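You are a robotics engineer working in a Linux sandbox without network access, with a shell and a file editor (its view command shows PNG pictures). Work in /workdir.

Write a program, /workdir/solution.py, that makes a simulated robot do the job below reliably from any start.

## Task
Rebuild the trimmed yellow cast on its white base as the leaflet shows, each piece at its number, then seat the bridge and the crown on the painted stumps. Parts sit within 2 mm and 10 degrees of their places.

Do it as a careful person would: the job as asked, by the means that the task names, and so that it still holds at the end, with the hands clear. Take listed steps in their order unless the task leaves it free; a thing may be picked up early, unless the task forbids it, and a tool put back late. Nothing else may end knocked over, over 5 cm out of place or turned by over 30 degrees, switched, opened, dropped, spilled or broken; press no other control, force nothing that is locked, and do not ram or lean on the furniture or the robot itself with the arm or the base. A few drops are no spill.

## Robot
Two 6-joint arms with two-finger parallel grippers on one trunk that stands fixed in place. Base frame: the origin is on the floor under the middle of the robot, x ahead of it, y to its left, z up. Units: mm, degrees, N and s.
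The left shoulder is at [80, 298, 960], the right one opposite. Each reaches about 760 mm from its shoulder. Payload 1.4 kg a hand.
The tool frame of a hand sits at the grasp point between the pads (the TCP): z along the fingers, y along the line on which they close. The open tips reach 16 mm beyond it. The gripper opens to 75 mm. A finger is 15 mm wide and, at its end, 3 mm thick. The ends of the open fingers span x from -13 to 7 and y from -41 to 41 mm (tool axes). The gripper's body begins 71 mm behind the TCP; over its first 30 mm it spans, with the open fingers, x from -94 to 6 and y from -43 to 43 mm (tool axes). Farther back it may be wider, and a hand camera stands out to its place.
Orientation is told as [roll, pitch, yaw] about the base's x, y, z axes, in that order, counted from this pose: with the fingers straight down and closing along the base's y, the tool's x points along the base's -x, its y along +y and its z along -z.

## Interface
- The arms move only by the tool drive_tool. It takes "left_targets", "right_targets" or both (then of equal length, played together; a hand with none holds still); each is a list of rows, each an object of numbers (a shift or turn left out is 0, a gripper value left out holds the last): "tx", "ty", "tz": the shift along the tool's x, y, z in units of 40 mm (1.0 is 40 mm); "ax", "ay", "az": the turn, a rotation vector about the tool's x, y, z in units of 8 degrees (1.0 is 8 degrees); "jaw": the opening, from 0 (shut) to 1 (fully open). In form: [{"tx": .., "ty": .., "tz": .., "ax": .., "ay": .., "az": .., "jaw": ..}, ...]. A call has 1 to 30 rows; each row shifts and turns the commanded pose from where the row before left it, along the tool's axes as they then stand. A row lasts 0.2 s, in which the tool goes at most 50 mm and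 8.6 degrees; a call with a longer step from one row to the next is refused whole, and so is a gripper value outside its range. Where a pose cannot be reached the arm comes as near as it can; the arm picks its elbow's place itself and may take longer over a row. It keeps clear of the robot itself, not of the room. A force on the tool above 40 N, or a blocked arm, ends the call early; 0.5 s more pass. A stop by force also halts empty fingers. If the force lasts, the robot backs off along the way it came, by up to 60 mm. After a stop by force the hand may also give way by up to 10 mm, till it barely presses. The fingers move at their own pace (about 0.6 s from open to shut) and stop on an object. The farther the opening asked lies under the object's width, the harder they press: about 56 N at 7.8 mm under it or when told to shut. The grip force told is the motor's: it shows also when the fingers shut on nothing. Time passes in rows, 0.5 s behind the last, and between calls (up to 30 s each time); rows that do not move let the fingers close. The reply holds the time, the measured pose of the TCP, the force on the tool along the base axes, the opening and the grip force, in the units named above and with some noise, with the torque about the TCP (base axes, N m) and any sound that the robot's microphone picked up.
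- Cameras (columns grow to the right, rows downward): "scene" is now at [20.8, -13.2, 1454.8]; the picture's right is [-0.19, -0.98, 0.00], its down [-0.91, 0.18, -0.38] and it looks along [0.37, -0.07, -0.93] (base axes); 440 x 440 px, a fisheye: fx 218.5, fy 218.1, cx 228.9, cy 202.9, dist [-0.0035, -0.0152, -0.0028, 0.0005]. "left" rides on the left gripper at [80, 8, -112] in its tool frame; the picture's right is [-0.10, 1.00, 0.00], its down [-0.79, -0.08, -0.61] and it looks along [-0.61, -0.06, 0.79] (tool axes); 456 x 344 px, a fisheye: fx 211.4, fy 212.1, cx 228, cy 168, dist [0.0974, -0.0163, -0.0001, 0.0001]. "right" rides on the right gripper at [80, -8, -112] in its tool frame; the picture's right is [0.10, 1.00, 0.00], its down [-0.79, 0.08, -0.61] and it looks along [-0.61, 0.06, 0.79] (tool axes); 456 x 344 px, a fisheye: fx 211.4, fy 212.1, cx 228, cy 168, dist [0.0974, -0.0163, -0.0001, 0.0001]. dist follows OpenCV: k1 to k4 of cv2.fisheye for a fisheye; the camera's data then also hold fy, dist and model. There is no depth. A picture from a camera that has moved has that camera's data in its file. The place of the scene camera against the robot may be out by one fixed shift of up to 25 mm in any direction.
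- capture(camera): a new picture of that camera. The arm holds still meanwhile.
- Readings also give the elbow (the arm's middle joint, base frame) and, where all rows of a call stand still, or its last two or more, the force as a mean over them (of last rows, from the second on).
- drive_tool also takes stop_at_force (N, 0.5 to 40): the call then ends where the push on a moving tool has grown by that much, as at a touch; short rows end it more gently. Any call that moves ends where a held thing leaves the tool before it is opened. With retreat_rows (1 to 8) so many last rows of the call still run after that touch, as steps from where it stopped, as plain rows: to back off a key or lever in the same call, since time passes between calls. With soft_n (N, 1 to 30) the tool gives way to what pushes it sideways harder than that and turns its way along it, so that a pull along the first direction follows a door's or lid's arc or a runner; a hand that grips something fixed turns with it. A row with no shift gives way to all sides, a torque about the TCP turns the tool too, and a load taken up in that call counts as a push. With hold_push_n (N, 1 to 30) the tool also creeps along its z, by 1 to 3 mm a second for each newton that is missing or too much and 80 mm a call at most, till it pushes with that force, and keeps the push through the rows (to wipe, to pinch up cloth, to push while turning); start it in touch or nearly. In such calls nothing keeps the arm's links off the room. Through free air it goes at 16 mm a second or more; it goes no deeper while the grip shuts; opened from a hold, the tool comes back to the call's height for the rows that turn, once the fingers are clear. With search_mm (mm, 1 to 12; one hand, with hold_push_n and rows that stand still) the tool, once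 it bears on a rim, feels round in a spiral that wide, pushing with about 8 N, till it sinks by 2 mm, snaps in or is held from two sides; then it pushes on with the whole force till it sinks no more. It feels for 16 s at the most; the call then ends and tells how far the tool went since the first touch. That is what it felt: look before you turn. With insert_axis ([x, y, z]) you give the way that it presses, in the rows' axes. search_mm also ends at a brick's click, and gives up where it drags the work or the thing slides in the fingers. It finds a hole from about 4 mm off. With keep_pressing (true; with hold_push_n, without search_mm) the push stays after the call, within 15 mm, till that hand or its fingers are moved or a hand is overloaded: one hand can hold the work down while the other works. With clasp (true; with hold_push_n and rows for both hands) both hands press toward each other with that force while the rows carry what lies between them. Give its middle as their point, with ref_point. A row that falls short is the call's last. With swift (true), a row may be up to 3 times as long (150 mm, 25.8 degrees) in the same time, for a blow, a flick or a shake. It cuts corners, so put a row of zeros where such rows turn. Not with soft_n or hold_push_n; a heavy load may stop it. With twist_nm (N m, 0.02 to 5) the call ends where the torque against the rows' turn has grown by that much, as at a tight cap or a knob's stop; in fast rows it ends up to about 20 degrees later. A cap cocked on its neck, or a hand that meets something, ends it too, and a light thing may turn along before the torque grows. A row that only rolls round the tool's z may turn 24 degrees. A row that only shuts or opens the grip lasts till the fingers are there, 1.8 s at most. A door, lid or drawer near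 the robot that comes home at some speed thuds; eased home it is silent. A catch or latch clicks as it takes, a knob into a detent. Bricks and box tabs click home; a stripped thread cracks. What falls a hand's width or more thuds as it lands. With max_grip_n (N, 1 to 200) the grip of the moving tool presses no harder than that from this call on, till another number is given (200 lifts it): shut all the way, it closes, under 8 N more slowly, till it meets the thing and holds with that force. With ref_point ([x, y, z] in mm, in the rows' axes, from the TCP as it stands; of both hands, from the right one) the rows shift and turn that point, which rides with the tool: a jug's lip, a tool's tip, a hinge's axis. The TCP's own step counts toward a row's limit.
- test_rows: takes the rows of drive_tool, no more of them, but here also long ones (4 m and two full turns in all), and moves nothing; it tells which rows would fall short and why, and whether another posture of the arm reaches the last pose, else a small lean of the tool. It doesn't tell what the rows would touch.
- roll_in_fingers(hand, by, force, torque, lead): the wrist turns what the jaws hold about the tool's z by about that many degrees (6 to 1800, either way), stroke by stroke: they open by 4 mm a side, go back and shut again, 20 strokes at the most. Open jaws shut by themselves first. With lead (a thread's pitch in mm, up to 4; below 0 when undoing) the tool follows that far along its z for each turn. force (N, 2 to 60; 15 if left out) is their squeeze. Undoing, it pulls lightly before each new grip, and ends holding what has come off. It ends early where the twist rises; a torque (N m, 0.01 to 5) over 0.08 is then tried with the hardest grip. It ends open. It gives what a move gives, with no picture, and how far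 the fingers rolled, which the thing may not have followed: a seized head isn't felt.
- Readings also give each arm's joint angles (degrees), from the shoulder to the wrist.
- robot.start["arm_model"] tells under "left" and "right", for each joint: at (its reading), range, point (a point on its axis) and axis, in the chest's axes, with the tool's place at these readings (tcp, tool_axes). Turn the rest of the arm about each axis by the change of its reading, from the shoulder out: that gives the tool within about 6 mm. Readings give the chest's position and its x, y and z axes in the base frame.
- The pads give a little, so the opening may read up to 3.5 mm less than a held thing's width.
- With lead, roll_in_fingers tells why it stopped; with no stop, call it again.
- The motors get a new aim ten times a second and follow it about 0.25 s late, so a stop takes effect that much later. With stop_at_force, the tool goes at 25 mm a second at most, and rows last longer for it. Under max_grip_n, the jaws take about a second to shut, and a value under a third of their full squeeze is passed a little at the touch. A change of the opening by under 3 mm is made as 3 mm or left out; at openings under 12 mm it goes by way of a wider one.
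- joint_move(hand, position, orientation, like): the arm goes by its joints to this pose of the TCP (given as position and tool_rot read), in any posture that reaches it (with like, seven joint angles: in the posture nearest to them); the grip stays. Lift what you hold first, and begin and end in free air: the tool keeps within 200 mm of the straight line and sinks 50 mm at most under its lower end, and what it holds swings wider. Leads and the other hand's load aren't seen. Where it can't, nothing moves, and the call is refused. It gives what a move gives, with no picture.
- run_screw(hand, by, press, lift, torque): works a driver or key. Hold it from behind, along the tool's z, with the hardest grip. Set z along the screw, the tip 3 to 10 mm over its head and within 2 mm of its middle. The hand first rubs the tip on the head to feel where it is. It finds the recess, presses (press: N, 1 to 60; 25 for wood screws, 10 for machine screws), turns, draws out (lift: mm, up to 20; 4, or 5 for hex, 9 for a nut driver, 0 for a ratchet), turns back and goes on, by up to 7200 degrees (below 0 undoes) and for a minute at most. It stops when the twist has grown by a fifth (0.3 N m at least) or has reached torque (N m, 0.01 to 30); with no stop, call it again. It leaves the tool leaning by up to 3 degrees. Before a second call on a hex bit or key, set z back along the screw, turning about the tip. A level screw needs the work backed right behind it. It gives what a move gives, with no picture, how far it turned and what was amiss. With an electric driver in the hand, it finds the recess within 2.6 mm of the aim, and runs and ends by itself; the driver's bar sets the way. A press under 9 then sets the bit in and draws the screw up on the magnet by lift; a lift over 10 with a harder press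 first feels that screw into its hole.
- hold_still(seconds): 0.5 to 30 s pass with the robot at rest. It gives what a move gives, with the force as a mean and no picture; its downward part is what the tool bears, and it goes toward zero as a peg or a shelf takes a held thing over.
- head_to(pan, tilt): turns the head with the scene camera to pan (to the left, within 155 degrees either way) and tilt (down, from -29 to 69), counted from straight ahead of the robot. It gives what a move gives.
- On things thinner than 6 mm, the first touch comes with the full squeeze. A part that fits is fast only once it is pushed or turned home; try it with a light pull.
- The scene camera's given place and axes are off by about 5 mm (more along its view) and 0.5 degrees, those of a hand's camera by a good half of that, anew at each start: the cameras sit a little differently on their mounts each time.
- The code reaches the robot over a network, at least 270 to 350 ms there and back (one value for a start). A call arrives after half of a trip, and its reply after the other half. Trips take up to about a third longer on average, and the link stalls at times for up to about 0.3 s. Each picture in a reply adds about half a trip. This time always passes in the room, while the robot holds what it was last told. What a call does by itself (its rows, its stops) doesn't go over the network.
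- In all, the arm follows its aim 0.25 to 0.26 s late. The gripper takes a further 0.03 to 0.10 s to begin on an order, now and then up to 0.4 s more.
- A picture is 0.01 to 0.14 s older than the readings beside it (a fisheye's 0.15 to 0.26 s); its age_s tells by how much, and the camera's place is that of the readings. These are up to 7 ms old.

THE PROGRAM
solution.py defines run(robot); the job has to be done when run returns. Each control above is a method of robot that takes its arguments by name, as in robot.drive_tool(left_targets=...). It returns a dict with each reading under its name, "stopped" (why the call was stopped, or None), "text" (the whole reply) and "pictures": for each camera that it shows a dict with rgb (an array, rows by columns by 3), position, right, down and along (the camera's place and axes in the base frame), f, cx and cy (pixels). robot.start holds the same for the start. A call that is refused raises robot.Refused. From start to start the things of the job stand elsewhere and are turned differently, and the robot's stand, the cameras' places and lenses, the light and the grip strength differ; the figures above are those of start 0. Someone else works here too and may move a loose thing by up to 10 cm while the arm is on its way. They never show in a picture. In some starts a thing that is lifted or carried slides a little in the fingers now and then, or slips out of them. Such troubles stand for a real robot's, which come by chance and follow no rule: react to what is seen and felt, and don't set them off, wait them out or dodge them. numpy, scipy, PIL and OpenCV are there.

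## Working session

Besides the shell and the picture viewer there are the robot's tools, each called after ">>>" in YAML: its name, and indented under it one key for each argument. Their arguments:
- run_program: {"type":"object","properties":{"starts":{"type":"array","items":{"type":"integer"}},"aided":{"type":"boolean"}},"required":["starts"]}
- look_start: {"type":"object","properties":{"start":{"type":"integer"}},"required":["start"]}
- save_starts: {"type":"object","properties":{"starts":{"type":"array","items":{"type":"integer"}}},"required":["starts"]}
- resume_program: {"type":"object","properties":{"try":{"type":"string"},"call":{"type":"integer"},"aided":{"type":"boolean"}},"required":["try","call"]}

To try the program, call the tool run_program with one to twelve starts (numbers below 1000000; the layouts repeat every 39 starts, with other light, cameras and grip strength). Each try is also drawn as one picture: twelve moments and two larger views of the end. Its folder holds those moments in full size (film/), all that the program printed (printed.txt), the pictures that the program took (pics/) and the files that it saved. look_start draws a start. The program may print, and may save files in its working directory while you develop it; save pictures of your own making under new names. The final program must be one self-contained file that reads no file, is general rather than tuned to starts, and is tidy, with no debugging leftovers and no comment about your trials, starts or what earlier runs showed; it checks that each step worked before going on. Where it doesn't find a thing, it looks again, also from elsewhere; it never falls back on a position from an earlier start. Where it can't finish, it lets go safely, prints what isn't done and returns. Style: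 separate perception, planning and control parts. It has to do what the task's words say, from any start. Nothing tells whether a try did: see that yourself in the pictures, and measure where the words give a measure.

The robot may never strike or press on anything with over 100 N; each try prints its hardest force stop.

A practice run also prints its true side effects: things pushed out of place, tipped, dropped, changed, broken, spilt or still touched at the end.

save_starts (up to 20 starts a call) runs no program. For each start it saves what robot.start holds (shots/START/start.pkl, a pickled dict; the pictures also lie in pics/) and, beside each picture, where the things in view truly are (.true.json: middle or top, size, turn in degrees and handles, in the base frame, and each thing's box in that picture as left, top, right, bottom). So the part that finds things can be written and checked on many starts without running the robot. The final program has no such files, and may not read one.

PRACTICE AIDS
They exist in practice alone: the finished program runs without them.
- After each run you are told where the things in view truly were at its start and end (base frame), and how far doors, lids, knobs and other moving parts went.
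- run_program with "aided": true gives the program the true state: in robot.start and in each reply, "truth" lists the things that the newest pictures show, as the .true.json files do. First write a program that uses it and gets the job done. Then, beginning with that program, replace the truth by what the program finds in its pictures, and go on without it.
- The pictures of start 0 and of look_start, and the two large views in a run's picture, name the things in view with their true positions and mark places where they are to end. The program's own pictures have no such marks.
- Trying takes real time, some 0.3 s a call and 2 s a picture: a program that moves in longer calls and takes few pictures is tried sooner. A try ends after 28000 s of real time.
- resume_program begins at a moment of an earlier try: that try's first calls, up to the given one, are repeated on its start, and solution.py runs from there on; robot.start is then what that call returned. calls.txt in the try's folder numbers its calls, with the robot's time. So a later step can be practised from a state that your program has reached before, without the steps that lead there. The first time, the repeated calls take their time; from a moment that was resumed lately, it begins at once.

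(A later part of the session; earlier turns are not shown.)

```bash
cd /workdir; cat src/30_tracking.py src/35_finding.py src/40_calibration.py
```

```text
# ======================================================================================
# Perception: pictures, and the fit of a known shape to their edges.
# ======================================================================================

# Middle and spread of log(red / green) and log(blue / green), for each kind of surface.
CHROMA = {
    "yellow": ((0.11, -0.74), (0.15, 0.30)),
    "white": ((0.01, -0.02), (0.09, 0.11)),
    "porcelain": ((0.05, -0.10), (0.10, 0.15)),
    "bench": ((-0.20, -0.10), (0.10, 0.11)),
    "wood": ((0.21, -0.25), (0.09, 0.11)),
    "red": ((1.00, -0.20), (0.55, 0.30)),
    "green": ((-0.80, -0.50), (0.42, 0.28)),
    "blue": ((-0.50, 0.55), (0.35, 0.35)),
}


def likeness(rgb, material):
    """How far colours look like that surface, from 0 to 1."""
    middle, spread = CHROMA[material]
    rgb = np.maximum(rgb, 0) + 4
    off = ((np.log(rgb[..., 0] / rgb[..., 1]) - middle[0]) / spread[0]) ** 2 \
        + ((np.log(rgb[..., 2] / rgb[..., 1]) - middle[1]) / spread[1]) ** 2
    darkest = 20 if np.hypot(*middle) < 0.5 else 8
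    return np.clip((rgb.max(-1) - darkest) / 16, 0, 1) / (1 + (off / 1.2) ** 2)


class Picture:
    """A fisheye picture and the pose of its camera."""

    def __init__(self, data, white=(1, 1, 1)):
        self.rgb = np.asarray(data["rgb"], np.float32) / np.float32(white)
        self.focal = np.array([data["f"], data["fy"]])
        self.centre = np.array([data["cx"], data["cy"]])
        self.distortion = list(data["dist"])[::-1] + [1.0]
        axes = np.array([data["right"], data["down"], data["along"]]).T
        self.camera = make_pose(Rotation.from_matrix(axes).as_matrix(), data["position"])
        self.bright = max(np.percentile(self.rgb[::4, ::4].max(-1), 90), 140)
        self.joints = None
        self.opening = None
        self._maps = {}

    def balanced(self, white):
        self.rgb, self._maps = self.rgb / np.float32(white), {}
        return self

    def pixels(self, points):
        """Where points of the camera's frame show."""
        across = np.hypot(points[..., 0], points[..., 1]) + 1e-9
        angle = np.minimum(np.arctan2(across, points[..., 2]), 1.7)
        scale = angle * np.polyval(self.distortion, angle ** 2) / across
        return points[..., :2] * scale[..., None] * self.focal + self.centre

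    def rays(self, pixels):
        """The unit rays through pixels, in the camera's frame."""
        plane = (np.asarray(pixels, float) - self.centre) / self.focal
        radius = angle = np.hypot(plane[..., 0], plane[..., 1]) + 1e-9
        for _ in range(6):
            angle = radius / np.polyval(self.distortion, angle ** 2)
        return np.concatenate([plane * (np.sin(angle) / radius)[..., None], np.cos(angle)[..., None]], -1)

    def project(self, points):
        return self.pixels(apply(inverse(self.camera), points))

    def on_level(self, pixels, height):
        """Where the rays through pixels meet a level plane."""
        rays = self.rays(pixels) @ self.camera[:3, :3].T
        return self.camera[:3, 3] + rays * (height - self.camera[2, 3]) / np.minimum(rays[..., 2:], -1e-6)

    def covers(self, pixels, border=3):
        size = np.array(self.rgb.shape[1::-1])
        return (((pixels >= border) & (pixels <= size - 1 - border)).all(-1)
                & (np.linalg.norm(pixels - self.centre, axis=-1) < 228 - border))

    def sample(self, pixels, image=None, interpolation=cv2.INTER_LINEAR):
        image = self.rgb if image is None else image
        grid = np.asarray(pixels, np.float32).reshape(-1, pixels.shape[-2], 2)
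        values = cv2.remap(image, grid, None, interpolation)
        return values.reshape(pixels.shape[:-1] + image.shape[2:])

    def map_of(self, material):
        if material not in self._maps:
            self._maps[material] = likeness(cv2.GaussianBlur(self.rgb, (0, 0), 0.6), material).astype(np.float32)
        return self._maps[material]


def nudged(pose, change):
    """The pose shifted, and turned about its own origin, along the axes of its parent frame."""
    return make_pose(from_twist(change)[:3, :3] @ pose[:3, :3], pose[:3, 3] + change[:3])


def change_between(a, b):
    return np.r_[b[:3, 3] - a[:3, 3], Rotation.from_matrix(b[:3, :3] @ a[:3, :3].T).as_rotvec()]


def information(shifts, turns):
    """The information matrix of independent spreads in mm and in degrees."""
    return np.diag(np.r_[np.broadcast_to(shifts, 3), np.radians(np.broadcast_to(turns, 3))] ** -2.0)


@dataclass
class View:
    """A picture, with its camera and the bodies that may hide things, in the frame of a fit."""
    picture: Picture
    camera: np.ndarray
    others: list = field(default_factory=list)
    steadiness: np.ndarray = field(default_factory=lambda: information(1e-3, 1e-3))
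    shaded: bool = False

    def gloom(self, rgb):
        """How far colours are too dark to tell anything, if the thing sought is in the hand's shade."""
        return np.clip(4 - 12 * rgb.max(-1) / self.picture.bright, 0, 1) * self.shaded

    def meets(self, bodies, pixels):
        """The distance to the first of the bodies along each pixel's ray, its material and part."""
        rays = self.picture.rays(pixels) @ self.camera[:3, :3].T
        nearest = np.full(len(rays), np.inf)
        material, part = np.full(len(rays), "", "U8"), np.full(len(rays), -1)
        for index, (shape, pose) in enumerate(bodies):
            distance, which = shape.cast(apply(inverse(pose), self.camera[:3, 3]), rays @ pose[:3, :3])
            nearer = distance < nearest
            nearest[nearer] = distance[nearer]
            material[nearer] = np.array(shape.materials)[which[nearer]]
            part[nearer] = which[nearer] if index == 0 else -1
        return nearest, material, part


class Edges:
    """The edges that a view shows within some pixels of those of a shape at a guessed pose."""

    STEP, PEAKS, NOISE, CLUTTER = 0.5, 3, 0.3, 0.06

    def __init__(self, view, shape, pose, reach):
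        self.view, self.shape = view, shape
        self._choose(pose)
        self.offsets = np.zeros((len(self.index), self.PEAKS))
        self.scores = np.zeros((len(self.index), self.PEAKS))
        if len(self.index):
            self._measure(reach)

    def _pixels(self, pose, points):
        return self.view.picture.pixels(apply(inverse(self.view.camera) @ pose, points))

    def _choose(self, pose):
        """Keeps the outline, the sharp creases and the marks, as far as nothing hides them."""
        shape, picture = self.shape, self.view.picture
        sight = apply(inverse(pose), self.view.camera[:3, 3]) - shape.points
        facing = np.stack([(normal * unit(sight)).sum(1) for normal in (shape.n1, shape.n2)])
        outline = (facing[0] > 0) != (facing[1] > 0)
        mark = (shape.part < 0) & (facing[0] > 0.15)
        crease = (facing.min(0) > 0.15) & shape.sharp
        index = np.flatnonzero((outline | mark | crease) & (shape.material != "hidden"))
        points, tangent = shape.points[index], shape.tangent[index]
        distance = np.linalg.norm(sight[index], axis=1)
        pixels = self._pixels(pose, points)
        along = (self._pixels(pose, points + 0.1 * tangent) - pixels) / 0.1
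        outward = np.where(mark[index, None], np.cross(tangent, shape.n1[index]), (shape.n1 + shape.n2)[index])
        normal = unit(along)[:, ::-1] * [1, -1]
        normal *= np.sign(((self._pixels(pose, points + 0.1 * outward) - pixels) * normal).sum(1))[:, None]
        bodies = [(shape, pose)] + self.view.others
        probes = np.vstack([pixels - 0.5 * normal, pixels + 1.2 * normal])
        depth, material, part = (np.split(a, 2) for a in self.view.meets(bodies, probes))
        own = np.where(mark[index], part[0], shape.part[index])
        hidden = [(depth[k] < distance - 1.5) & ((part[k] != own) | (part[k] < 0)) for k in (0, 1)]
        scale = np.linalg.norm(along, axis=1)
        keep = ~hidden[0] & ~hidden[1] & picture.covers(pixels)
        keep &= outline[index] | (shape.to_corner[index] * scale > 0.8)
        self.index, self.pixels, self.normal = index[keep], pixels[keep], normal[keep]
        self.material, self.behind = shape.material[self.index], material[1][keep]
        self.faint = self.material == self.behind
        self.weight = np.minimum(shape.length[self.index] * scale[keep] / 2, 1) * np.where(self.faint, 0.5, 1)

    def _measure(self, reach):
        """Finds the steps in colour across each edge, and rates them by the colours on their sides."""
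        steps = np.arange(-reach - 2, reach + 2.01, self.STEP)
        lines = self.pixels[:, None] + steps[:, None] * self.normal[:, None]
        side = 0.7 * self.normal[:, None, ::-1] * [1, -1]
        profile = sum(self.view.picture.sample(lines + k * side, interpolation=cv2.INTER_CUBIC) for k in (-1, 0, 1)) / 3
        slope = np.sqrt(((profile[:, 2:] - profile[:, :-2]) ** 2).mean(2))
        before, height, after = slope[:, 1:-3], slope[:, 2:-2], slope[:, 3:-1]
        inside, outside = profile[:, :-6], profile[:, 6:]
        contrast = height / (2.0 + 0.03 * profile[:, 3:-3].mean(2))
        score = (height > before) * (height >= after) * contrast ** 2 / (1 + contrast ** 2)
        for material in np.unique(self.material):
            rows = self.material == material
            if material in CHROMA:
                alike = likeness(outside[rows], material)
                dark = self.view.gloom(inside[rows]) * (outside[rows].sum(2) > inside[rows].sum(2))
                score[rows] *= 0.08 + 0.92 * np.maximum(likeness(inside[rows], material), 0.7 * dark)
                if material != "white":
                    score[rows] *= 1 - 0.8 * np.where(self.faint[rows, None], 1 - alike, alike)
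                else:
                    brighter = inside[rows].mean(2) / (inside[rows].mean(2) + outside[rows].mean(2) + 1)
                    score[rows] *= np.clip(3 * brighter - 0.5, 0.1, 1)
            else:
                score[rows] *= outside[rows].sum(2) > inside[rows].sum(2)
        offsets = steps[3:-3] + self.STEP * np.clip(0.5 * (before - after) / (before - 2 * height + after - 1e-6), -1, 1)
        best = np.argsort(-score * np.exp(-0.5 * (offsets / reach) ** 2), axis=1)[:, :self.PEAKS]
        self.offsets, self.scores = np.take_along_axis(offsets, best, 1), np.take_along_axis(score, best, 1)

    def misses(self, pose, tolerance):
        """For each edge point: how far it is from the picture's edge, and how surely that is its own."""
        moved = ((self._pixels(pose, self.shape.points[self.index]) - self.pixels) * self.normal).sum(1)
        gaps = self.offsets - moved[:, None]
        belief = self.scores * np.exp(-0.5 * (gaps / tolerance) ** 2)
        total = belief.sum(1)
        return (belief * gaps).sum(1) / (total + 1e-12), total / (total + self.CLUTTER), total

    def slopes(self, pose):
        """How each edge point moves across its edge as it shifts along the axes of the fit."""
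        points = apply(pose, self.shape.points[self.index])
        probes = points + np.vstack([np.zeros(3), 0.01 * np.eye(3)])[:, None]
        pixels = self._pixels(np.eye(4), probes)
        return ((pixels[1:] - pixels[0]) * self.normal).sum(2).T / 0.01, points - pose[:3, 3]

    def equations(self, pose, tolerance):
        gaps, sureness, _ = self.misses(pose, tolerance)
        slopes, arms = self.slopes(pose)
        jacobian = np.c_[slopes, np.cross(arms, slopes)]
        weighted = jacobian.T * self.weight * sureness / max(self.NOISE, 0.6 * tolerance) ** 2
        return weighted @ jacobian, weighted @ gaps

    def support(self, pose):
        """The length of the clear edges that were found, and of those that should show."""
        clear = self.weight * ~self.faint
        return clear @ np.minimum(self.misses(pose, 0.6)[2] / 0.4, 1), clear.sum()


@dataclass
class Fit:
    pose: np.ndarray
    information: np.ndarray
    support: float
    evidence: float
    poses: list


def fit_shape(shape, guess, prior, views, reaches=(5, 3, 2, 2), expected=None, shifts=0):
    """The pose at which the shape's edges lie on those of the views.

    prior is the information that the expected pose (by default the guess) carries. Each view
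    may see the shape a little off the common pose, as far as its steadiness allows; shifts
    are first guesses of that.
    """
    pose, expected = guess, guess if expected is None else expected
    slack = np.zeros((len(views), 6))
    slack[:, :3] = shifts
    for reach in reaches:
        edges = [Edges(view, shape, nudged(pose, own), reach) for view, own in zip(views, slack)]
        for tolerance in np.maximum(reach * np.array([0.55, 0.4, 0.3, 0.22]), 0.45):
            total, pull, terms = prior.copy(), prior @ change_between(pose, expected), []
            for view, found, own in zip(views, edges, slack):
                hessian, gradient = found.equations(nudged(pose, own), tolerance)
                give = np.linalg.inv(hessian + view.steadiness)
                rest = give @ (gradient - view.steadiness @ own)
                total += hessian - hessian @ give @ hessian
                pull += gradient - hessian @ rest
                terms.append((rest, give @ hessian))
            step = np.linalg.solve(total, pull)
            pose = nudged(pose, step)
            slack += [rest - coupling @ step for rest, coupling in terms]
    poses = [nudged(pose, own) for own in slack]
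    found, due = np.sum([e.support(own) for e, own in zip(edges, poses)], axis=0)
    return Fit(pose, total, found / (due + 1), found, poses)


# ======================================================================================
# Perception: finding things without a close guess.
# ======================================================================================

def level_grid(middle, half, step, height):
    """Points on a level plane around a middle, indexed by x and y."""
    x, y = (np.arange(m - h, m + h + step / 2, step) for m, h in zip(middle[:2], np.broadcast_to(half, 2)))
    return np.dstack([*np.meshgrid(x, y, indexing="ij"), np.full((len(x), len(y)), float(height))])


def find_white_disc(picture, middle, half):
    """The likeliest middle of the base: a white disc that has bench or wood around it."""
    step = 2.5
    grid = level_grid(middle, np.add(half, 70), step, BENCH + BASE_HEIGHT - 8)
    pixels = picture.project(grid)
    white, yellow, bench, wood = (picture.sample(pixels, picture.map_of(m)) for m in ("white", "yellow", "bench", "wood"))
    white *= np.clip((picture.sample(pixels).mean(2) - 40) / 25, 0, 1)
    radius = step * np.hypot(*np.mgrid[-28:29, -28:29])
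    disc, rim = (mask.astype(np.float32) / mask.sum() for mask in (radius < 46, (radius > 53) & (radius < 68)))
    inside = white + 0.5 * yellow - bench - wood
    score = cv2.filter2D(inside, -1, disc) + cv2.filter2D(bench + wood - 0.5 * white, -1, rim)
    score = score[28:-28, 28:-28]
    best = np.unravel_index(score.argmax(), score.shape)
    return grid[28:-28, 28:-28][best] if score[best] > 0.45 else None


def track_base(view, guess, seated=(), reaches=(5, 3, 2, 2), spread=(10, 5)):
    """Fits the base, with the parts that are seated on it, in one view."""
    return fit_shape(cast_shape(tuple(seated)), guess, information(*spread), [view], reaches)


def follow_base(view, guess, seated, play):
    """Fits the base near a guess that may be off by some play, from several starts if the first is in doubt."""
    fits = []
    for x, y in np.vstack([(0, 0), ring(play, 6)]):
        fits.append(track_base(view, shift(x, y, 0) @ guess, seated, (6, 4, 2, 2), (3, 0.8)))
        if fits[-1].support > 0.88 or not play:
            break
    return max(fits, key=lambda fit: fit.support)


def find_base(view, middle, half, seated=()):
    """Seeks the white disc, then in it the block's outline and its dark sockets and numbers."""
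    centre = find_white_disc(view.picture, middle, half)
    if centre is None:
        return None
    step, top = 1.25, BENCH + BASE_HEIGHT
    grid = level_grid(centre, 90, step, top)
    grey = np.log(view.picture.sample(view.picture.project(grid)).min(2) + 5)
    white = view.picture.sample(view.picture.project(grid), view.picture.map_of("white"))
    square = np.ones((9, 9), np.uint8)
    spots = np.minimum(cv2.morphologyEx(grey, cv2.MORPH_BLACKHAT, square), 0.6) * cv2.morphologyEx(white, cv2.MORPH_CLOSE, square)
    steps = np.minimum(np.hypot(*np.gradient(grey)), 0.12) * cv2.dilate(white, square[:3, :3]) / 0.2
    spots, steps = (cv2.GaussianBlur(m, (0, 0), 1.3) - cv2.GaussianBlur(m, (0, 0), 5) for m in (spots, steps))
    dark = np.array([socket[:2] for socket, piece in zip(SOCKETS, PIECES) if piece not in seated] + BASE_DIGITS)
    outline = BASE.points[(BASE.part == 0) & (BASE.points[:, 2] > -0.01), :2][::4]
    margin, rated = 42, []
    size = len(grid) - 2 * margin
    for angle, scale in itertools.product(range(0, 360, 5), (0.88, 0.94, 1.0, 1.06, 1.12)):
        score = 0
        for image, points in ((spots, dark), (steps, outline)):
            cells = np.round(points @ turn("z", angle)[:2, :2].T * scale / step).astype(int) + margin
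            score = score + sum(image[i:i + size, j:j + size] for i, j in cells) / len(cells)
        i, j = np.unravel_index(score.argmax(), score.shape)
        eye = view.camera[:3, 3]
        rated.append((score[i, j], shift(*(eye + (grid[i + margin, j + margin] - eye) / scale)) @ turn("z", angle)))
    rated.sort(key=lambda item: -item[0])
    fits = [track_base(view, guess, seated, (7, 5, 3, 2, 2)) for _, guess in rated[:8]]
    best = max(fits, key=lambda fit: fit.support)
    return best if best.support > 0.75 and best.evidence > 40 else None


def find_leaflet(pictures, middle, half, angles):
    """The pose at which the leaflet's outline is brightest inside against its outside."""
    across, up = np.linspace(-0.45, 0.45, 6) * LEAFLET_WIDTH, np.linspace(0.1, 0.9, 4) * LEAFLET_LENGTH
    rim = np.array([(x, 0, z) for x in across for z in (0, LEAFLET_LENGTH)]
                   + [(side * LEAFLET_WIDTH / 2, 0, z) for z in up for side in (-1, 1)])
    outward = np.array([(0, 0, side) for _ in across for side in (-1, 1)] + [(side, 0, 0) for _ in up for side in (-1, 1)])
    papers = [np.log(cv2.morphologyEx(p.rgb.min(2), cv2.MORPH_CLOSE, np.ones((3, 3))) + 30) for p in pictures]
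    for step, band in ((12, 14), (4, 6), (1.5, 3)):
        places, best = level_grid(middle, half, step, BENCH).reshape(-1, 3), (-np.inf,)
        for angle in np.arange(angles[0], angles[1] + 0.1, step / 3):
            probes = [places[:, None] + apply(turn("z", angle) @ LEAFLET_FACE, rim + k * band * outward) for k in (-1, 1)]
            score = 0
            for picture, paper in zip(pictures, papers):
                inner, outer = (picture.project(points) for points in probes)
                contrast = np.clip(picture.sample(inner, paper) - picture.sample(outer, paper), -0.1, 0.3)
                score = score + (contrast * picture.covers(inner) * picture.covers(outer)).mean(1)
            best = max(best, (score.max(), angle, tuple(places[score.argmax()])))
        score, angle, middle = best
        half, angles = 1.5 * step, (angle - step / 2, angle + step / 2)
    return shift(*middle) @ turn("z", angle) if score > 0.07 else None


# ======================================================================================
# Perception: what the arms' readings miss, learnt from their views of the base.
# ======================================================================================

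class Calibration:
    """An arm's true tool and camera: offsets of its joints, of its camera's mount and of its root."""

    SPREAD = np.array([0.8, 0.7, 0.7, 3.5, 1.5, 3.5, 3, 3, 3, 0.4, 0.4, 0.4, 4, 4, 3])
    HOME = np.array([0.0, 20, 90, 70, 90, 0])

    def __init__(self, hand):
        self.kinematics = Kinematics(hand)
        self.nominal_mount = camera_mount(hand)
        self.white = np.ones(3)
        self.fingers = None
        self.take(np.zeros(len(self.SPREAD)))

    def take(self, values):
        self.values = values
        self.mount = nudged(self.nominal_mount, np.r_[values[6:9], np.radians(values[9:12])])
        home, off = self.kinematics.forward(np.array([self.HOME, self.HOME + values[:6]]))
        self.lift = shift(*(values[12:] + (home - off)[:3, 3]))

    def offsets(self, joints):
        """The fixed offsets, the sag of the outstretched arm, and that of the wrist under a tilted hand."""
        lift, fore, tilt = np.moveaxis(np.radians(np.cumsum(joints[..., 1:4] + self.values[1:4], -1)), -1, 0)
        arm = 0.6 * (np.sin(lift) + np.sin(fore) - 1.5)
        wrist = 0.5 * np.sin(tilt) + 0.12 * np.tanh(12 * np.sin(tilt))
        return self.values[:6] + arm[..., None] * np.eye(6)[1] + wrist[..., None] * np.eye(6)[3]

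    def tool(self, joints):
        return self.lift @ self.kinematics.forward(joints + self.offsets(joints))

    def camera(self, joints):
        return self.tool(joints) @ self.mount

    def joints_for(self, poses):
        joints = self.kinematics.solve(inverse(self.lift) @ poses)
        return joints - self.offsets(joints - self.values[:6])


class Sighting:
    """A thing as one arm's camera saw it, in that camera's frame."""

    def __init__(self, calibration, view, fit, doubt=(0.35, 0.12)):
        self.calibration, self.joints = calibration, view.picture.joints
        self.pose = inverse(view.camera) @ fit.pose
        axes = np.kron(np.eye(2), view.camera[:3, :3].T)
        covariance = axes @ np.linalg.inv(fit.information) @ axes.T + np.linalg.inv(information(*doubt))
        self.weight = np.linalg.cholesky(np.linalg.inv(covariance)).T

    def miss(self, camera, pose):
        return self.weight @ change_between(inverse(camera) @ pose, self.pose)


def sight_fingers(calibration, pictures):
    """Tells the calibration where its camera sees the open fingers. Returns whether it does."""
    views = [View(picture, calibration.nominal_mount) for picture in pictures]
    fit = fit_shape(fingers(pictures[0].opening), np.eye(4), information(3.5, 0.4), views, (12, 8, 6, 4, 3, 2))
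    if fit.support > 0.6:
        calibration.fingers = Sighting(calibration, views[0], fit, (0.1, 1.0))
    return fit.support > 0.6


def calibrate(sightings):
    """Fits the calibrations to sightings of the resting base. Returns its pose and each one's misfit."""
    calibrations = list({id(s.calibration): s.calibration for s in sightings}.values())
    first = sightings[0].calibration.camera(sightings[0].joints) @ sightings[0].pose
    trust = np.ones(len(sightings))

    def base_pose(x):
        return shift(x[0], x[1], BENCH + BASE_HEIGHT) @ turn("z", x[2])

    def misses(x):
        for calibration, values in zip(calibrations, x[3:].reshape(len(calibrations), -1)):
            calibration.take(values)
        base = base_pose(x)
        return np.array([s.miss(s.calibration.camera(s.joints), base) for s in sightings])

    def residuals(x):
        return np.concatenate([(misses(x) * trust[:, None]).ravel()] + [c.values / c.SPREAD for c in calibrations]
                              + [c.fingers.miss(c.mount, np.eye(4)) for c in calibrations if c.fingers])

    x = np.concatenate([[*first[:2, 3], heading(first)]] + [c.values for c in calibrations])
    for _ in range(4):
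        x = least_squares(residuals, x, method="lm", xtol=1e-5).x
        misfit = np.linalg.norm(misses(x), axis=1)
        trust = 1 / np.sqrt(1 + (misfit / max(4, 1.5 * np.median(misfit))) ** 4)
    return base_pose(x), misfit
```

```bash
cd /workdir; cat src/45_survey.py src/47_following.py src/50_room.py
```

```text
# ======================================================================================
# Perception: the survey of the bench, and telling which part lies how.
# ======================================================================================

CELL = 3.0
GRID = level_grid((490, 0), (390, 540), CELL, BENCH)
CLUTTER = 58.0


def cell_of(points):
    index = np.round((points[..., :2] - GRID[0, 0, :2]) / CELL).astype(int)
    return np.clip(index[..., 0], 0, GRID.shape[0] - 1), np.clip(index[..., 1], 0, GRID.shape[1] - 1)


def disc(radius):
    size = 2 * int(round(radius)) + 1
    return cv2.getStructuringElement(cv2.MORPH_ELLIPSE, (size, size))


def white_gains(picture, base):
    """The gains that make the top of the base neutral."""
    points = apply(base, level_grid((0, 0), 28, 2, 0))
    colours = picture.sample(picture.project(points)).reshape(-1, 3)
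    colours = colours[(colours.min(1) > 45) & (colours.max(1) < 250)]
    return np.median(colours / colours[:, 1:2], 0) / np.exp([0.01, 0, -0.02]) if len(colours) > 100 else np.ones(3)


class Survey:
    """Gathers what pictures tell of each cell of the bench: how low it is free, and its colour."""

    LEVELS = np.array([0, 8, RACK_TOP, 24, 34, 46])
    RANGE = 340.0
    # Where parts are sought: their material, and the height of their middle on the bench or in a rack.
    LAYERS = (("yellow", 6.0), ("yellow", 17.0), ("porcelain", 4.5), ("porcelain", 26.0))

    def __init__(self):
        self.free = np.zeros((len(self.LEVELS),) + GRID.shape[:2], np.uint8)
        self.wood, self.seen = np.zeros((2,) + GRID.shape[:2], np.uint8)
        self.cleared = np.full(GRID.shape[:2], CLUTTER)
        self.ayes, self.noes = np.zeros((2, len(self.LAYERS)) + GRID.shape[:2], np.uint8)

    def add(self, picture):
        def at(height, mask):
            points = GRID + [0, 0, height]
            near = np.linalg.norm(points - picture.camera[:3, 3], axis=2) < self.RANGE
            pixels = picture.project(points[near])
            whole = np.round(pixels[picture.covers(pixels)]).astype(int)
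            near[near] = picture.covers(pixels)
            values = np.zeros(near.shape + mask.shape[2:], np.uint8)
            values[near] = mask[whole[:, 1], whole[:, 0]]
            return values

        masks = {name: np.uint8(picture.map_of(name) > 0.45) for name in ("bench", "wood", "yellow", "porcelain")}
        green = picture.rgb[..., 1]
        masks["bench"] &= green > max(50, 0.55 * np.percentile(np.r_[0, green[masks["bench"] > 0]], 80))
        bench, ground = cv2.erode(masks["bench"], disc(1)), cv2.erode(masks["bench"] | masks["wood"], disc(1))
        self.free += np.maximum.accumulate([at(level, ground if level >= RACK_TOP else bench) for level in self.LEVELS])
        self.wood += at(RACK_TOP, masks["wood"])
        self.seen += at(0, np.uint8(green > 30))
        masks["porcelain"] &= picture.rgb.min(2) > 40
        for layer, (material, height) in enumerate(self.LAYERS):
            mask = ndimage.grey_opening(masks[material], 2)
            votes = at(height, np.dstack([cv2.dilate(mask, disc(1)), ground & (1 - cv2.dilate(mask, disc(3)))]))
            self.ayes[layer] += votes[..., 0]
            self.noes[layer] += votes[..., 1]

    def forget(self, middle, radius):
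        """Drops what was seen near a point."""
        near = np.linalg.norm(GRID[..., :2] - middle[:2], axis=2) < radius
        for counts in (self.free, self.wood, self.seen, self.ayes, self.noes):
            counts[..., near] = 0
        self.cleared[near] = CLUTTER

    def bench(self):
        """The cells where the bench is bare."""
        bare = cv2.morphologyEx(np.uint8(self.free[0] >= np.maximum(2, 0.3 * self.seen)), cv2.MORPH_OPEN, disc(1))
        labels, count = ndimage.label(bare)
        return (np.bincount(labels.ravel()) > 150)[labels] & (bare > 0)

    def racks(self):
        """The cells of the wooden racks, with what stands on them."""
        wood = cv2.morphologyEx(np.uint8((self.wood >= 2) & (self.free[0] <= self.wood // 3)), cv2.MORPH_OPEN, disc(2))
        labels, count = ndimage.label(cv2.morphologyEx(wood, cv2.MORPH_CLOSE, disc(7)) & np.uint8(self.free[0] <= 2 + self.wood // 3))
        return ndimage.binary_fill_holes((np.bincount(labels.ravel()) > 150)[labels] & (labels > 0))

    def extent(self):
        """The cells within the outline of the bench, as far as it was seen."""
        cells = np.zeros(GRID.shape[:2], np.uint8)
        if self.bench().any():
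            cv2.fillConvexPoly(cells, cv2.convexHull(np.argwhere(self.bench())[:, ::-1].astype(np.int32)), 1)
        return cv2.dilate(cells, disc(1)) > 0

    def heights(self):
        """An upper bound of how high things stand in each cell; nothing stands beside the bench."""
        heights = np.r_[self.LEVELS, CLUTTER][(self.free < 2).sum(0)]
        heights[self.racks()] = RACK_TOP
        return np.where(cv2.erode(np.uint8(self.extent()), disc(4)) | ~self.bench().any(), heights, 0)

    def spots(self, material):
        """The places that show a material from several sides, the clearest first."""
        layers = [k for k, layer in enumerate(self.LAYERS) if layer[0] == material]
        ayes, noes = self.ayes[layers].astype(np.float32), self.noes[layers].astype(np.float32)
        scores = ndimage.gaussian_filter((ayes - noes) / (ayes + noes + 1.5), (0, 0.8, 0.8)) * self.extent()
        if material == "porcelain":
            around = np.float32(disc(8)) - np.pad(disc(5), 3)
            scores[0] *= cv2.filter2D(np.float32(self.bench() | self.racks()), -1, around / around.sum()) > 0.7
            scores[1] *= cv2.erode(np.uint8(self.racks()), disc(2))
        score, spots = scores.max(0), []
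        while score.max() > 0.25 and len(spots) < 20:
            cell = np.unravel_index(score.argmax(), score.shape)
            spots.append(GRID[cell] + [0, 0, self.LAYERS[layers[scores[(slice(None), *cell)].argmax()]][1]])
            score[np.linalg.norm(GRID - GRID[cell], axis=2) < 16] = 0
        return spots

    def rack_heading(self, point):
        """The heading of the rack under a point, whose y runs along it toward that point, or None."""
        labels = ndimage.label(self.racks())[0]
        cells = GRID[(labels == labels[cell_of(point)]) & (labels > 0)]
        if len(cells) * CELL ** 2 < 0.4 * np.prod(RACK_SIZE):
            return None
        middle, size, angle = cv2.minAreaRect(np.float32(cells[:, :2]))
        angle += 90 * (size[0] > size[1])
        return angle + 180 * (turn("z", angle)[:2, 1] @ (point[:2] - middle) < 0)


def colour_map(picture, material):
    """How far each pixel looks like a part of that material, its painted stump included."""
    colours = ("yellow", "red", "green", "blue") if material == "yellow" else (material,)
    return np.max([picture.map_of(colour) for colour in colours], 0)


class Patch:
    """What a view shows of a material around a point, squared to the line of sight, to match outlines with."""

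    STEP, HALF = 0.7, 36

    def __init__(self, view, material, point, reach):
        self.eye, self.point, self.margin = view.camera[:3, 3], point, int(reach / self.STEP)
        self.distance, along = np.linalg.norm(point - self.eye), unit(point - self.eye)
        across = unit(np.cross(along, view.camera[:3, 1]))
        self.axes = np.array([across, np.cross(along, across), along])
        cells = np.arange(-self.HALF - self.margin, self.HALF + self.margin + 1) * self.STEP
        points = point + np.dstack(np.meshgrid(cells, cells)) @ self.axes[:2]
        pixels = view.picture.pixels(apply(inverse(view.camera), points))
        depth, known, _ = (a.reshape(pixels.shape[:2]) for a in view.meets(view.others, pixels.reshape(-1, 2)))
        telling = view.picture.covers(pixels) & (depth > self.distance - 8) & (known != material)
        telling &= view.gloom(view.picture.sample(pixels)) < 0.5
        colour = view.picture.sample(pixels, colour_map(view.picture, material))
        self.gains = np.float32(np.clip(4 * (colour - 0.35), -1, 1) * telling)
        self.penalty = 0.15 * ((np.mgrid[-self.margin:self.margin + 1, -self.margin:self.margin + 1] * self.STEP) ** 2).sum(0)

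    def match(self, lumps):
        """The area (square mm) that convex lumps explain where they fit best, and the shift to there."""
        middle, mask = np.vstack(lumps).mean(0), np.zeros((2 * self.HALF + 1,) * 2, np.uint8)
        aside = (self.point - middle) @ self.axes[:2].T @ self.axes[:2]
        for points in lumps:
            local = (points + aside - self.eye) @ self.axes.T
            cells = local[:, :2] / local[:, 2:] * self.distance / self.STEP + self.HALF
            cv2.fillConvexPoly(mask, cv2.convexHull(np.int32(16 * cells)), 1, shift=4)
        scores = cv2.matchTemplate(self.gains, np.float32(mask), cv2.TM_CCORR) * self.STEP ** 2 - self.penalty
        row, column = np.unravel_index(scores.argmax(), scores.shape)
        move = (np.array([column, row]) - self.margin) * self.STEP @ self.axes[:2]
        return scores[row, column], aside + move * ((middle - self.eye) @ self.axes[2]) / self.distance


def number_contrast(view, pose, side):
    """How much darker than its face the number's place shows on the outer (-1) or inner (1) face, or None."""
    normal = side * pose[:3, 1]
    if normal @ unit(view.camera[:3, 3] - pose[:3, 3]) < 0.4:
        return None
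    points = apply(inverse(view.camera) @ pose @ shift(0, 7 * side, 5) @ turn("x", 90), level_grid((0, 0), (1.8, 2.7), 0.3, 0))
    red = view.picture.sample(view.picture.pixels(points))[..., 0]
    return 1 - np.percentile(red, 12) / max(np.percentile(red, 88), 1)


def agreement(part, fit, views):
    """How well a fitted part explains the views: by its edges, its area, its stump's colour and its number."""
    overlaps, stump, numbers = [], [], []
    for view, pose in zip(views, fit.poses):
        corners = view.picture.pixels(apply(inverse(view.camera) @ pose, part.hull))
        grid = np.moveaxis(np.mgrid[tuple(slice(int(low) - 8, int(high) + 9) for low, high in zip(corners.min(0), corners.max(0)))], 0, -1)
        _, material, index = (a.reshape(grid.shape[:2]) for a in view.meets([(part.shape, pose)] + view.others, grid.reshape(-1, 2)))
        drawn = (index >= 0) & view.picture.covers(grid)
        near = (cv2.dilate(np.uint8(drawn), disc(8)) > 0) & (drawn | (material != part.material)) & view.picture.covers(grid)
        seen = near & (view.picture.sample(grid, colour_map(view.picture, part.material)) > 0.35)
        drawn &= seen | (view.gloom(view.picture.sample(grid)) < 0.5)
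        overlaps.append((drawn & seen).sum() / ((drawn | seen).sum() + 1))
        if part.material == "yellow":
            for colour in ("red", "green", "blue"):
                painted, due = seen & (view.picture.sample(grid, view.picture.map_of(colour)) > 0.4), drawn & (material == colour)
                stump.append([(painted & due).sum(), (painted | due).sum()])
            contrasts = [(side, number_contrast(view, pose, side)) for side in (-1, 1)]
            numbers += [-side * np.clip(contrast - 0.2, -0.15, 0.15) for side, contrast in contrasts if contrast is not None]
    matched, due = np.sum(stump + [[10, 10]], 0)
    return np.mean(overlaps) + 0.5 * fit.support + 0.3 * (matched / due - 1) + np.sum(numbers) / max(1, len(numbers))


@dataclass
class Find:
    """A part as it was found, in a rack or not, with the height of the surface that bears it, if one does."""
    part: Part
    pose: np.ndarray
    racked: bool = False
    floor: float = BENCH
    score: float = 0.0

    @property
    def middle(self):
        return apply(self.pose, self.part.middle)

    def lumps(self):
        """The convex lumps of it that can show."""
        return [apply(self.pose, points) for points in self.part.shape.parts if not self.racked or points[:, 2].min() > -1]

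    def seen_in(self, view):
        """That view, with the rack as one more body that hides things."""
        return replace(view, others=view.others + [(self.part.rack, self.pose)] * self.racked)

    def prior(self, across, up, yaw):
        if self.floor is None:
            return information(across, yaw)
        tilt = 0.4 if lean(self.pose) < 1 else 3.0 if self.part.material == "yellow" else 8.0
        return information((across, across, up), (tilt, tilt, yaw))

    def moved_to(self, pose, score=0.0):
        """The find at a fitted pose, put back on what bears it."""
        if self.racked or (self.floor is not None and lean(self.pose) < 1):
            pose = shift(*pose[:2, 3], self.pose[2, 3]) @ turn("z", heading(pose))
        elif self.floor is not None:
            rest = max(self.part.rests, key=lambda rest: rest[2, :3] @ pose[2, :3])
            if self.part in PIECES and rest[2, :3] @ pose[2, :3] > np.cos(np.radians(6)):
                pose = turned_to(pose, turn("z", heading(pose @ inverse(rest))) @ rest, self.part.middle)
            pose = shift(0, 0, self.floor - apply(pose, self.part.hull)[:, 2].min()) @ pose
        return Find(self.part, pose, self.racked, self.floor, score)

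    def raised(self, rise):
        return Find(self.part, shift(0, 0, rise) @ self.pose, self.racked, self.floor + rise, self.score)


def level_shift(views, point, moves):
    """The level shift of a point that agrees best with those that the views show across their lines of sight."""
    sights = [unit(point - view.camera[:3, 3]) for view in views]
    rows = np.vstack([(np.eye(3) - np.outer(sight, sight))[:, :2] for sight in sights])
    return np.r_[np.linalg.solve(rows.T @ rows + 0.02 * np.eye(2), rows.T @ np.concatenate(moves)), 0]


def refit(guess, views, patches, across, up, yaw):
    """Fits a find anew, from where its outline matches the views' colours."""
    moves = np.array([patch.match(guess.lumps())[1] for patch in patches])
    step = level_shift(views, guess.middle, moves)
    guess = guess.moved_to(shift(*step) @ guess.pose)
    sights = unit([guess.middle - view.camera[:3, 3] for view in views])
    rest = moves - step - ((moves - step) * sights).sum(1, keepdims=True) * sights
    views = [guess.seen_in(view) for view in views]
    fit = fit_shape(guess.part.shape, guess.pose, guess.prior(across, up, yaw), views, (4, 3, 2), shifts=rest)
    discord = np.mean([np.sum((pose - fit.pose)[:3, 3] ** 2) for pose in fit.poses])
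    return guess.moved_to(fit.pose, agreement(guess.part, fit, views) - 0.003 * discord), fit


def identify(parts, views, point, racked, floor, yaws):
    """Which of the parts, all of one material, lies at a point and how: the likely finds, the best first."""
    patches = [Patch(view, parts[0].material, point, 13) for view in views]
    guesses = []
    for part in parts:
        for rest in [shift(0, 0, part.racked - RACK_TOP - part.foot) @ part.upright] if racked else part.rests:
            finds = [Find(part, shift(*point[:2], floor) @ turn("z", yaw) @ rest, racked, floor) for yaw in yaws]
            area = np.array([sum(patch.match(find.lumps())[0] for patch in patches) for find in finds])
            best = (area >= np.maximum(np.roll(area, 1), np.roll(area, -1))) | (len(yaws) < 8)
            guesses += [(area[k], finds[k]) for k in np.flatnonzero(best & (area > 15 * len(views)))]
    guesses = sorted(guesses, key=lambda item: -item[0])[:8 + 2 * len(parts)]
    return sorted((refit(guess, views, patches, 6, 1.0, 15)[0] for _, guess in guesses), key=lambda find: -find.score)


# ======================================================================================
# Perception: following a part into the fingers and onto its seat.
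# ======================================================================================

def in_frame(view, frame, more=()):
    """A view in another frame, with more bodies that may hide things."""
    bodies = [(shape, inverse(frame) @ pose) for shape, pose in list(view.others) + list(more)]
    return replace(view, camera=inverse(frame) @ view.camera, others=bodies)


def track_held(view, part, held, down):
    """Fits a held part in a view in the tool's frame. Returns the fit, its score, and whether the part has slid.

    One view hardly tells how far off a part is, so it is taken to slide mostly downward.
    """
    steady = fit_shape(part.shape, held, information((0.4, 0.4, 0.4), (1.0, 0.6, 2.0)), [view], (3, 2))
    scores, fits = [agreement(part, steady, [view])], [steady]
    down = unit(down * [1, 0, 1])
    prior = information(1.0, (2, 8, 3))
    prior[:3, :3] = np.linalg.inv(np.diag([1.0, 0.3, 1.0]) + 9 * np.outer(down, down))
    for drop, angle in itertools.product((0, 3, 7), (0,) if steady.support > 0.6 else (0, -14, 14, -32, 32)):
        guess = shift(*PAD_MIDDLE + drop * down) @ turn("y", angle) @ shift(*-PAD_MIDDLE) @ held
        fits.append(fit_shape(part.shape, guess, prior, [view], (5, 3, 2)))
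        scores.append(agreement(part, fits[-1], [view]) - 0.08 - 0.002 * abs(angle))
    best = int(np.argmax(scores))
    note(kind='held',steady=(steady.support,scores[0],change_between(held,steady.pose)),free=(max(scores[1:]),change_between(held,fits[1+np.argmax(scores[1:])].pose)),slid=best>0) #DEV
    return fits[best], scores[best], best > 0


def fit_seated(views, base, part, seated):
    """Fits a part where it should sit. Returns its pose in the frame of its seat, and how well that agrees."""
    others, local = [other for other in seated if other is not part], []
    for view in views:
        fit = follow_base(in_frame(view, np.eye(4), [(part.shape, base @ part.seat)]), base, others, 3.5)
        if fit.support > 0.5:
            local.append(in_frame(view, fit.pose @ part.seat, [(cast_shape(tuple(others)), fit.pose)]))
            local[-1].steadiness = information(0.04, 0.1)
    if not local:
        raise BaseMoved("the base is not where it was")
    prior = information((0.02, 0.02, 2.0), 0.3 if part in PIECES else 3)
    fits = [fit_shape(part.shape, shift(0, 0, height), prior, local, (4, 3, 2)) for height in np.linspace(0, part.entry, 4)]
    scores = [agreement(part, fit, local) - 0.004 * fit.pose[2, 3] for fit in fits]
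    return fits[np.argmax(scores)].pose, max(scores)


# ======================================================================================
# Planning: what stands in the way.
# ======================================================================================

def box_surface(low, high, spacing):
    """Points all over the faces of a box."""
    axes = [np.linspace(a, b, max(2, int(np.ceil((b - a) / spacing)) + 1)) for a, b in zip(low, high)]
    points = np.array(list(itertools.product(*axes)))
    return points[(np.isclose(points, low) | np.isclose(points, high)).any(1)]


HAND_BODY = np.vstack([box_surface((-94, -45, -88), (6, 45, -71), 18), box_surface((-94, -60, -130), (6, 60, -101), 30),
                       box_surface((-84, -40, -270), (-4, 40, -160), 45),
                       box_surface((62, -24, -132), (100, 24, -94), 16), box_surface((20, -12, -150), (50, 12, -125), 30)])
HAND_CORNERS = HAND_BODY[ConvexHull(HAND_BODY).vertices]


def finger_points(opening):
    """Points on the fingers, close together near the tips."""
    z = np.array([16, 13, 10, 6, 1, -5, -12, -21, -32, -45, -58.0])
    cuts = np.array(FINGER_CUTS)[::-1]
    back, inner, outer = (np.interp(z, cuts[:, 0], cuts[:, k]) for k in (1, 2, 3))
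    x = np.linspace(back, FINGER_FRONT + 0.5, 6)
    return np.vstack([np.stack(np.broadcast_arrays(x, side * (opening / 2 + y), z), -1).reshape(-1, 3)
                      for side in (-1, 1) for y in (inner, outer)])


def carried(poses, points):
    """Points of the tool at each of a stack of tool poses."""
    return points @ np.swapaxes(poses[..., :3, :3], -1, -2) + poses[..., None, :3, 3]


class Room:
    """The bench, the leaflet with the wall behind it, the base, the parts, the other clutter and the robot's trunk."""

    def __init__(self):
        self.leaflet, self.leaflet_doubt = None, 40.0
        self.base = None
        self.loose, self.last_seen = {}, {}
        self.seated = []
        self.survey = Survey()
        self.heights = self.wide_heights = np.full(GRID.shape[:2], CLUTTER)
        self.open_bench = np.zeros(GRID.shape[:2], bool)

    def lose(self, part, point):
        """Notes that a part is no longer known to lie anywhere, and where it last was."""
        self.loose.pop(part, None)
        self.last_seen[part] = point

    def map_heights(self, unknown=()):
        """Takes over the survey's heights, less the known parts; the unknown spots count as tall."""
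        heights, racks = self.survey.heights(), self.survey.racks()
        self.open_bench = self.survey.bench()
        for find in self.loose.values():
            outline = cv2.convexHull(np.c_[cell_of(apply(find.pose, find.part.hull))][:, ::-1].astype(np.int32))
            under = cv2.dilate(cv2.fillConvexPoly(np.zeros(heights.shape, np.uint8), outline, 1), disc(2)) > 0
            self.survey.cleared[under] = np.where(racks[under] | find.racked, RACK_TOP, 0)
        heights = np.minimum(heights, self.survey.cleared)
        self.open_bench |= self.survey.cleared == 0
        for spot in unknown:
            under = np.linalg.norm(GRID[..., :2] - spot[:2], axis=2) < 20
            heights[under] = np.maximum(heights[under], 36)
            self.open_bench &= ~under
        heights[self.from_base(GRID) < 3] = 0
        heights[self.from_leaflet(GRID + [0, 0, 10]) + self.leaflet_doubt < 3] = 0
        heights = ndimage.grey_opening(np.float32(heights), 2)
        self.heights, self.wide_heights = cv2.dilate(heights, disc(1)), cv2.dilate(heights, disc(5))

    def bodies(self, ignore=None):
        """The shapes and poses of the parts, but for one."""
        return ([(find.part.shape, find.pose) for find in self.loose.values() if find.part is not ignore]
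                + [(part.shape, self.base @ part.seat) for part in self.seated if part is not ignore])

    def from_leaflet(self, points):
        x, y, z = np.moveaxis(apply(inverse(self.leaflet), points), -1, 0)
        slope = np.radians(LEAFLET_LEAN)
        face = (z - 7.5) * np.sin(slope) - y * np.cos(slope)
        board = np.maximum.reduce([np.abs(x) - LEAFLET_WIDTH / 2, face, -y - 3, z - 7.5 - LEAFLET_LENGTH * np.cos(slope)])
        return np.minimum(board, LEAFLET_DEPTH - 20 - y) - self.leaflet_doubt

    def from_base(self, points):
        x, y, z = np.moveaxis(apply(inverse(self.base), points), -1, 0)
        return np.maximum(np.hypot(x, y) - 52, z)

    @staticmethod
    def from_trunk(points):
        return np.maximum(points[..., 0] - 165, points[..., 2] - 920)

    def distances(self, points, ignore=None, wide=False):
        """About how far each point is from everything but the ignored part."""
        heights = self.wide_heights if wide else self.heights
        distance = np.minimum.reduce([points[..., 2] - BENCH - heights[cell_of(points)],
                                      self.from_leaflet(points), self.from_base(points), self.from_trunk(points)])
        low = points[..., 2] < BENCH + BASE_HEIGHT + 45
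        points, nearest = points[low], distance[low]
        for shape, pose in self.bodies(ignore):
            near = ((points - pose[:3, 3]) ** 2).sum(-1) < 48 ** 2
            if near.any():
                local = apply(inverse(pose), points[near])
                inside = [(local @ planes[:, :3].T + planes[:, 3]).max(1) for planes in shape.planes]
                nearest[near] = np.minimum(nearest[near], np.min(inside, 0))
        distance[low] = nearest
        return distance

    def clearance(self, poses, opening, ignore=None, load=None):
        """For tool poses: the room left to the hand's body, and to its fingers and their load."""
        fingers = finger_points(opening) if load is None else np.vstack([finger_points(opening), load])
        return [self.distances(carried(poses, points), ignore, wide).min(-1) for points, wide in ((HAND_BODY, True), (fingers, False))]
```

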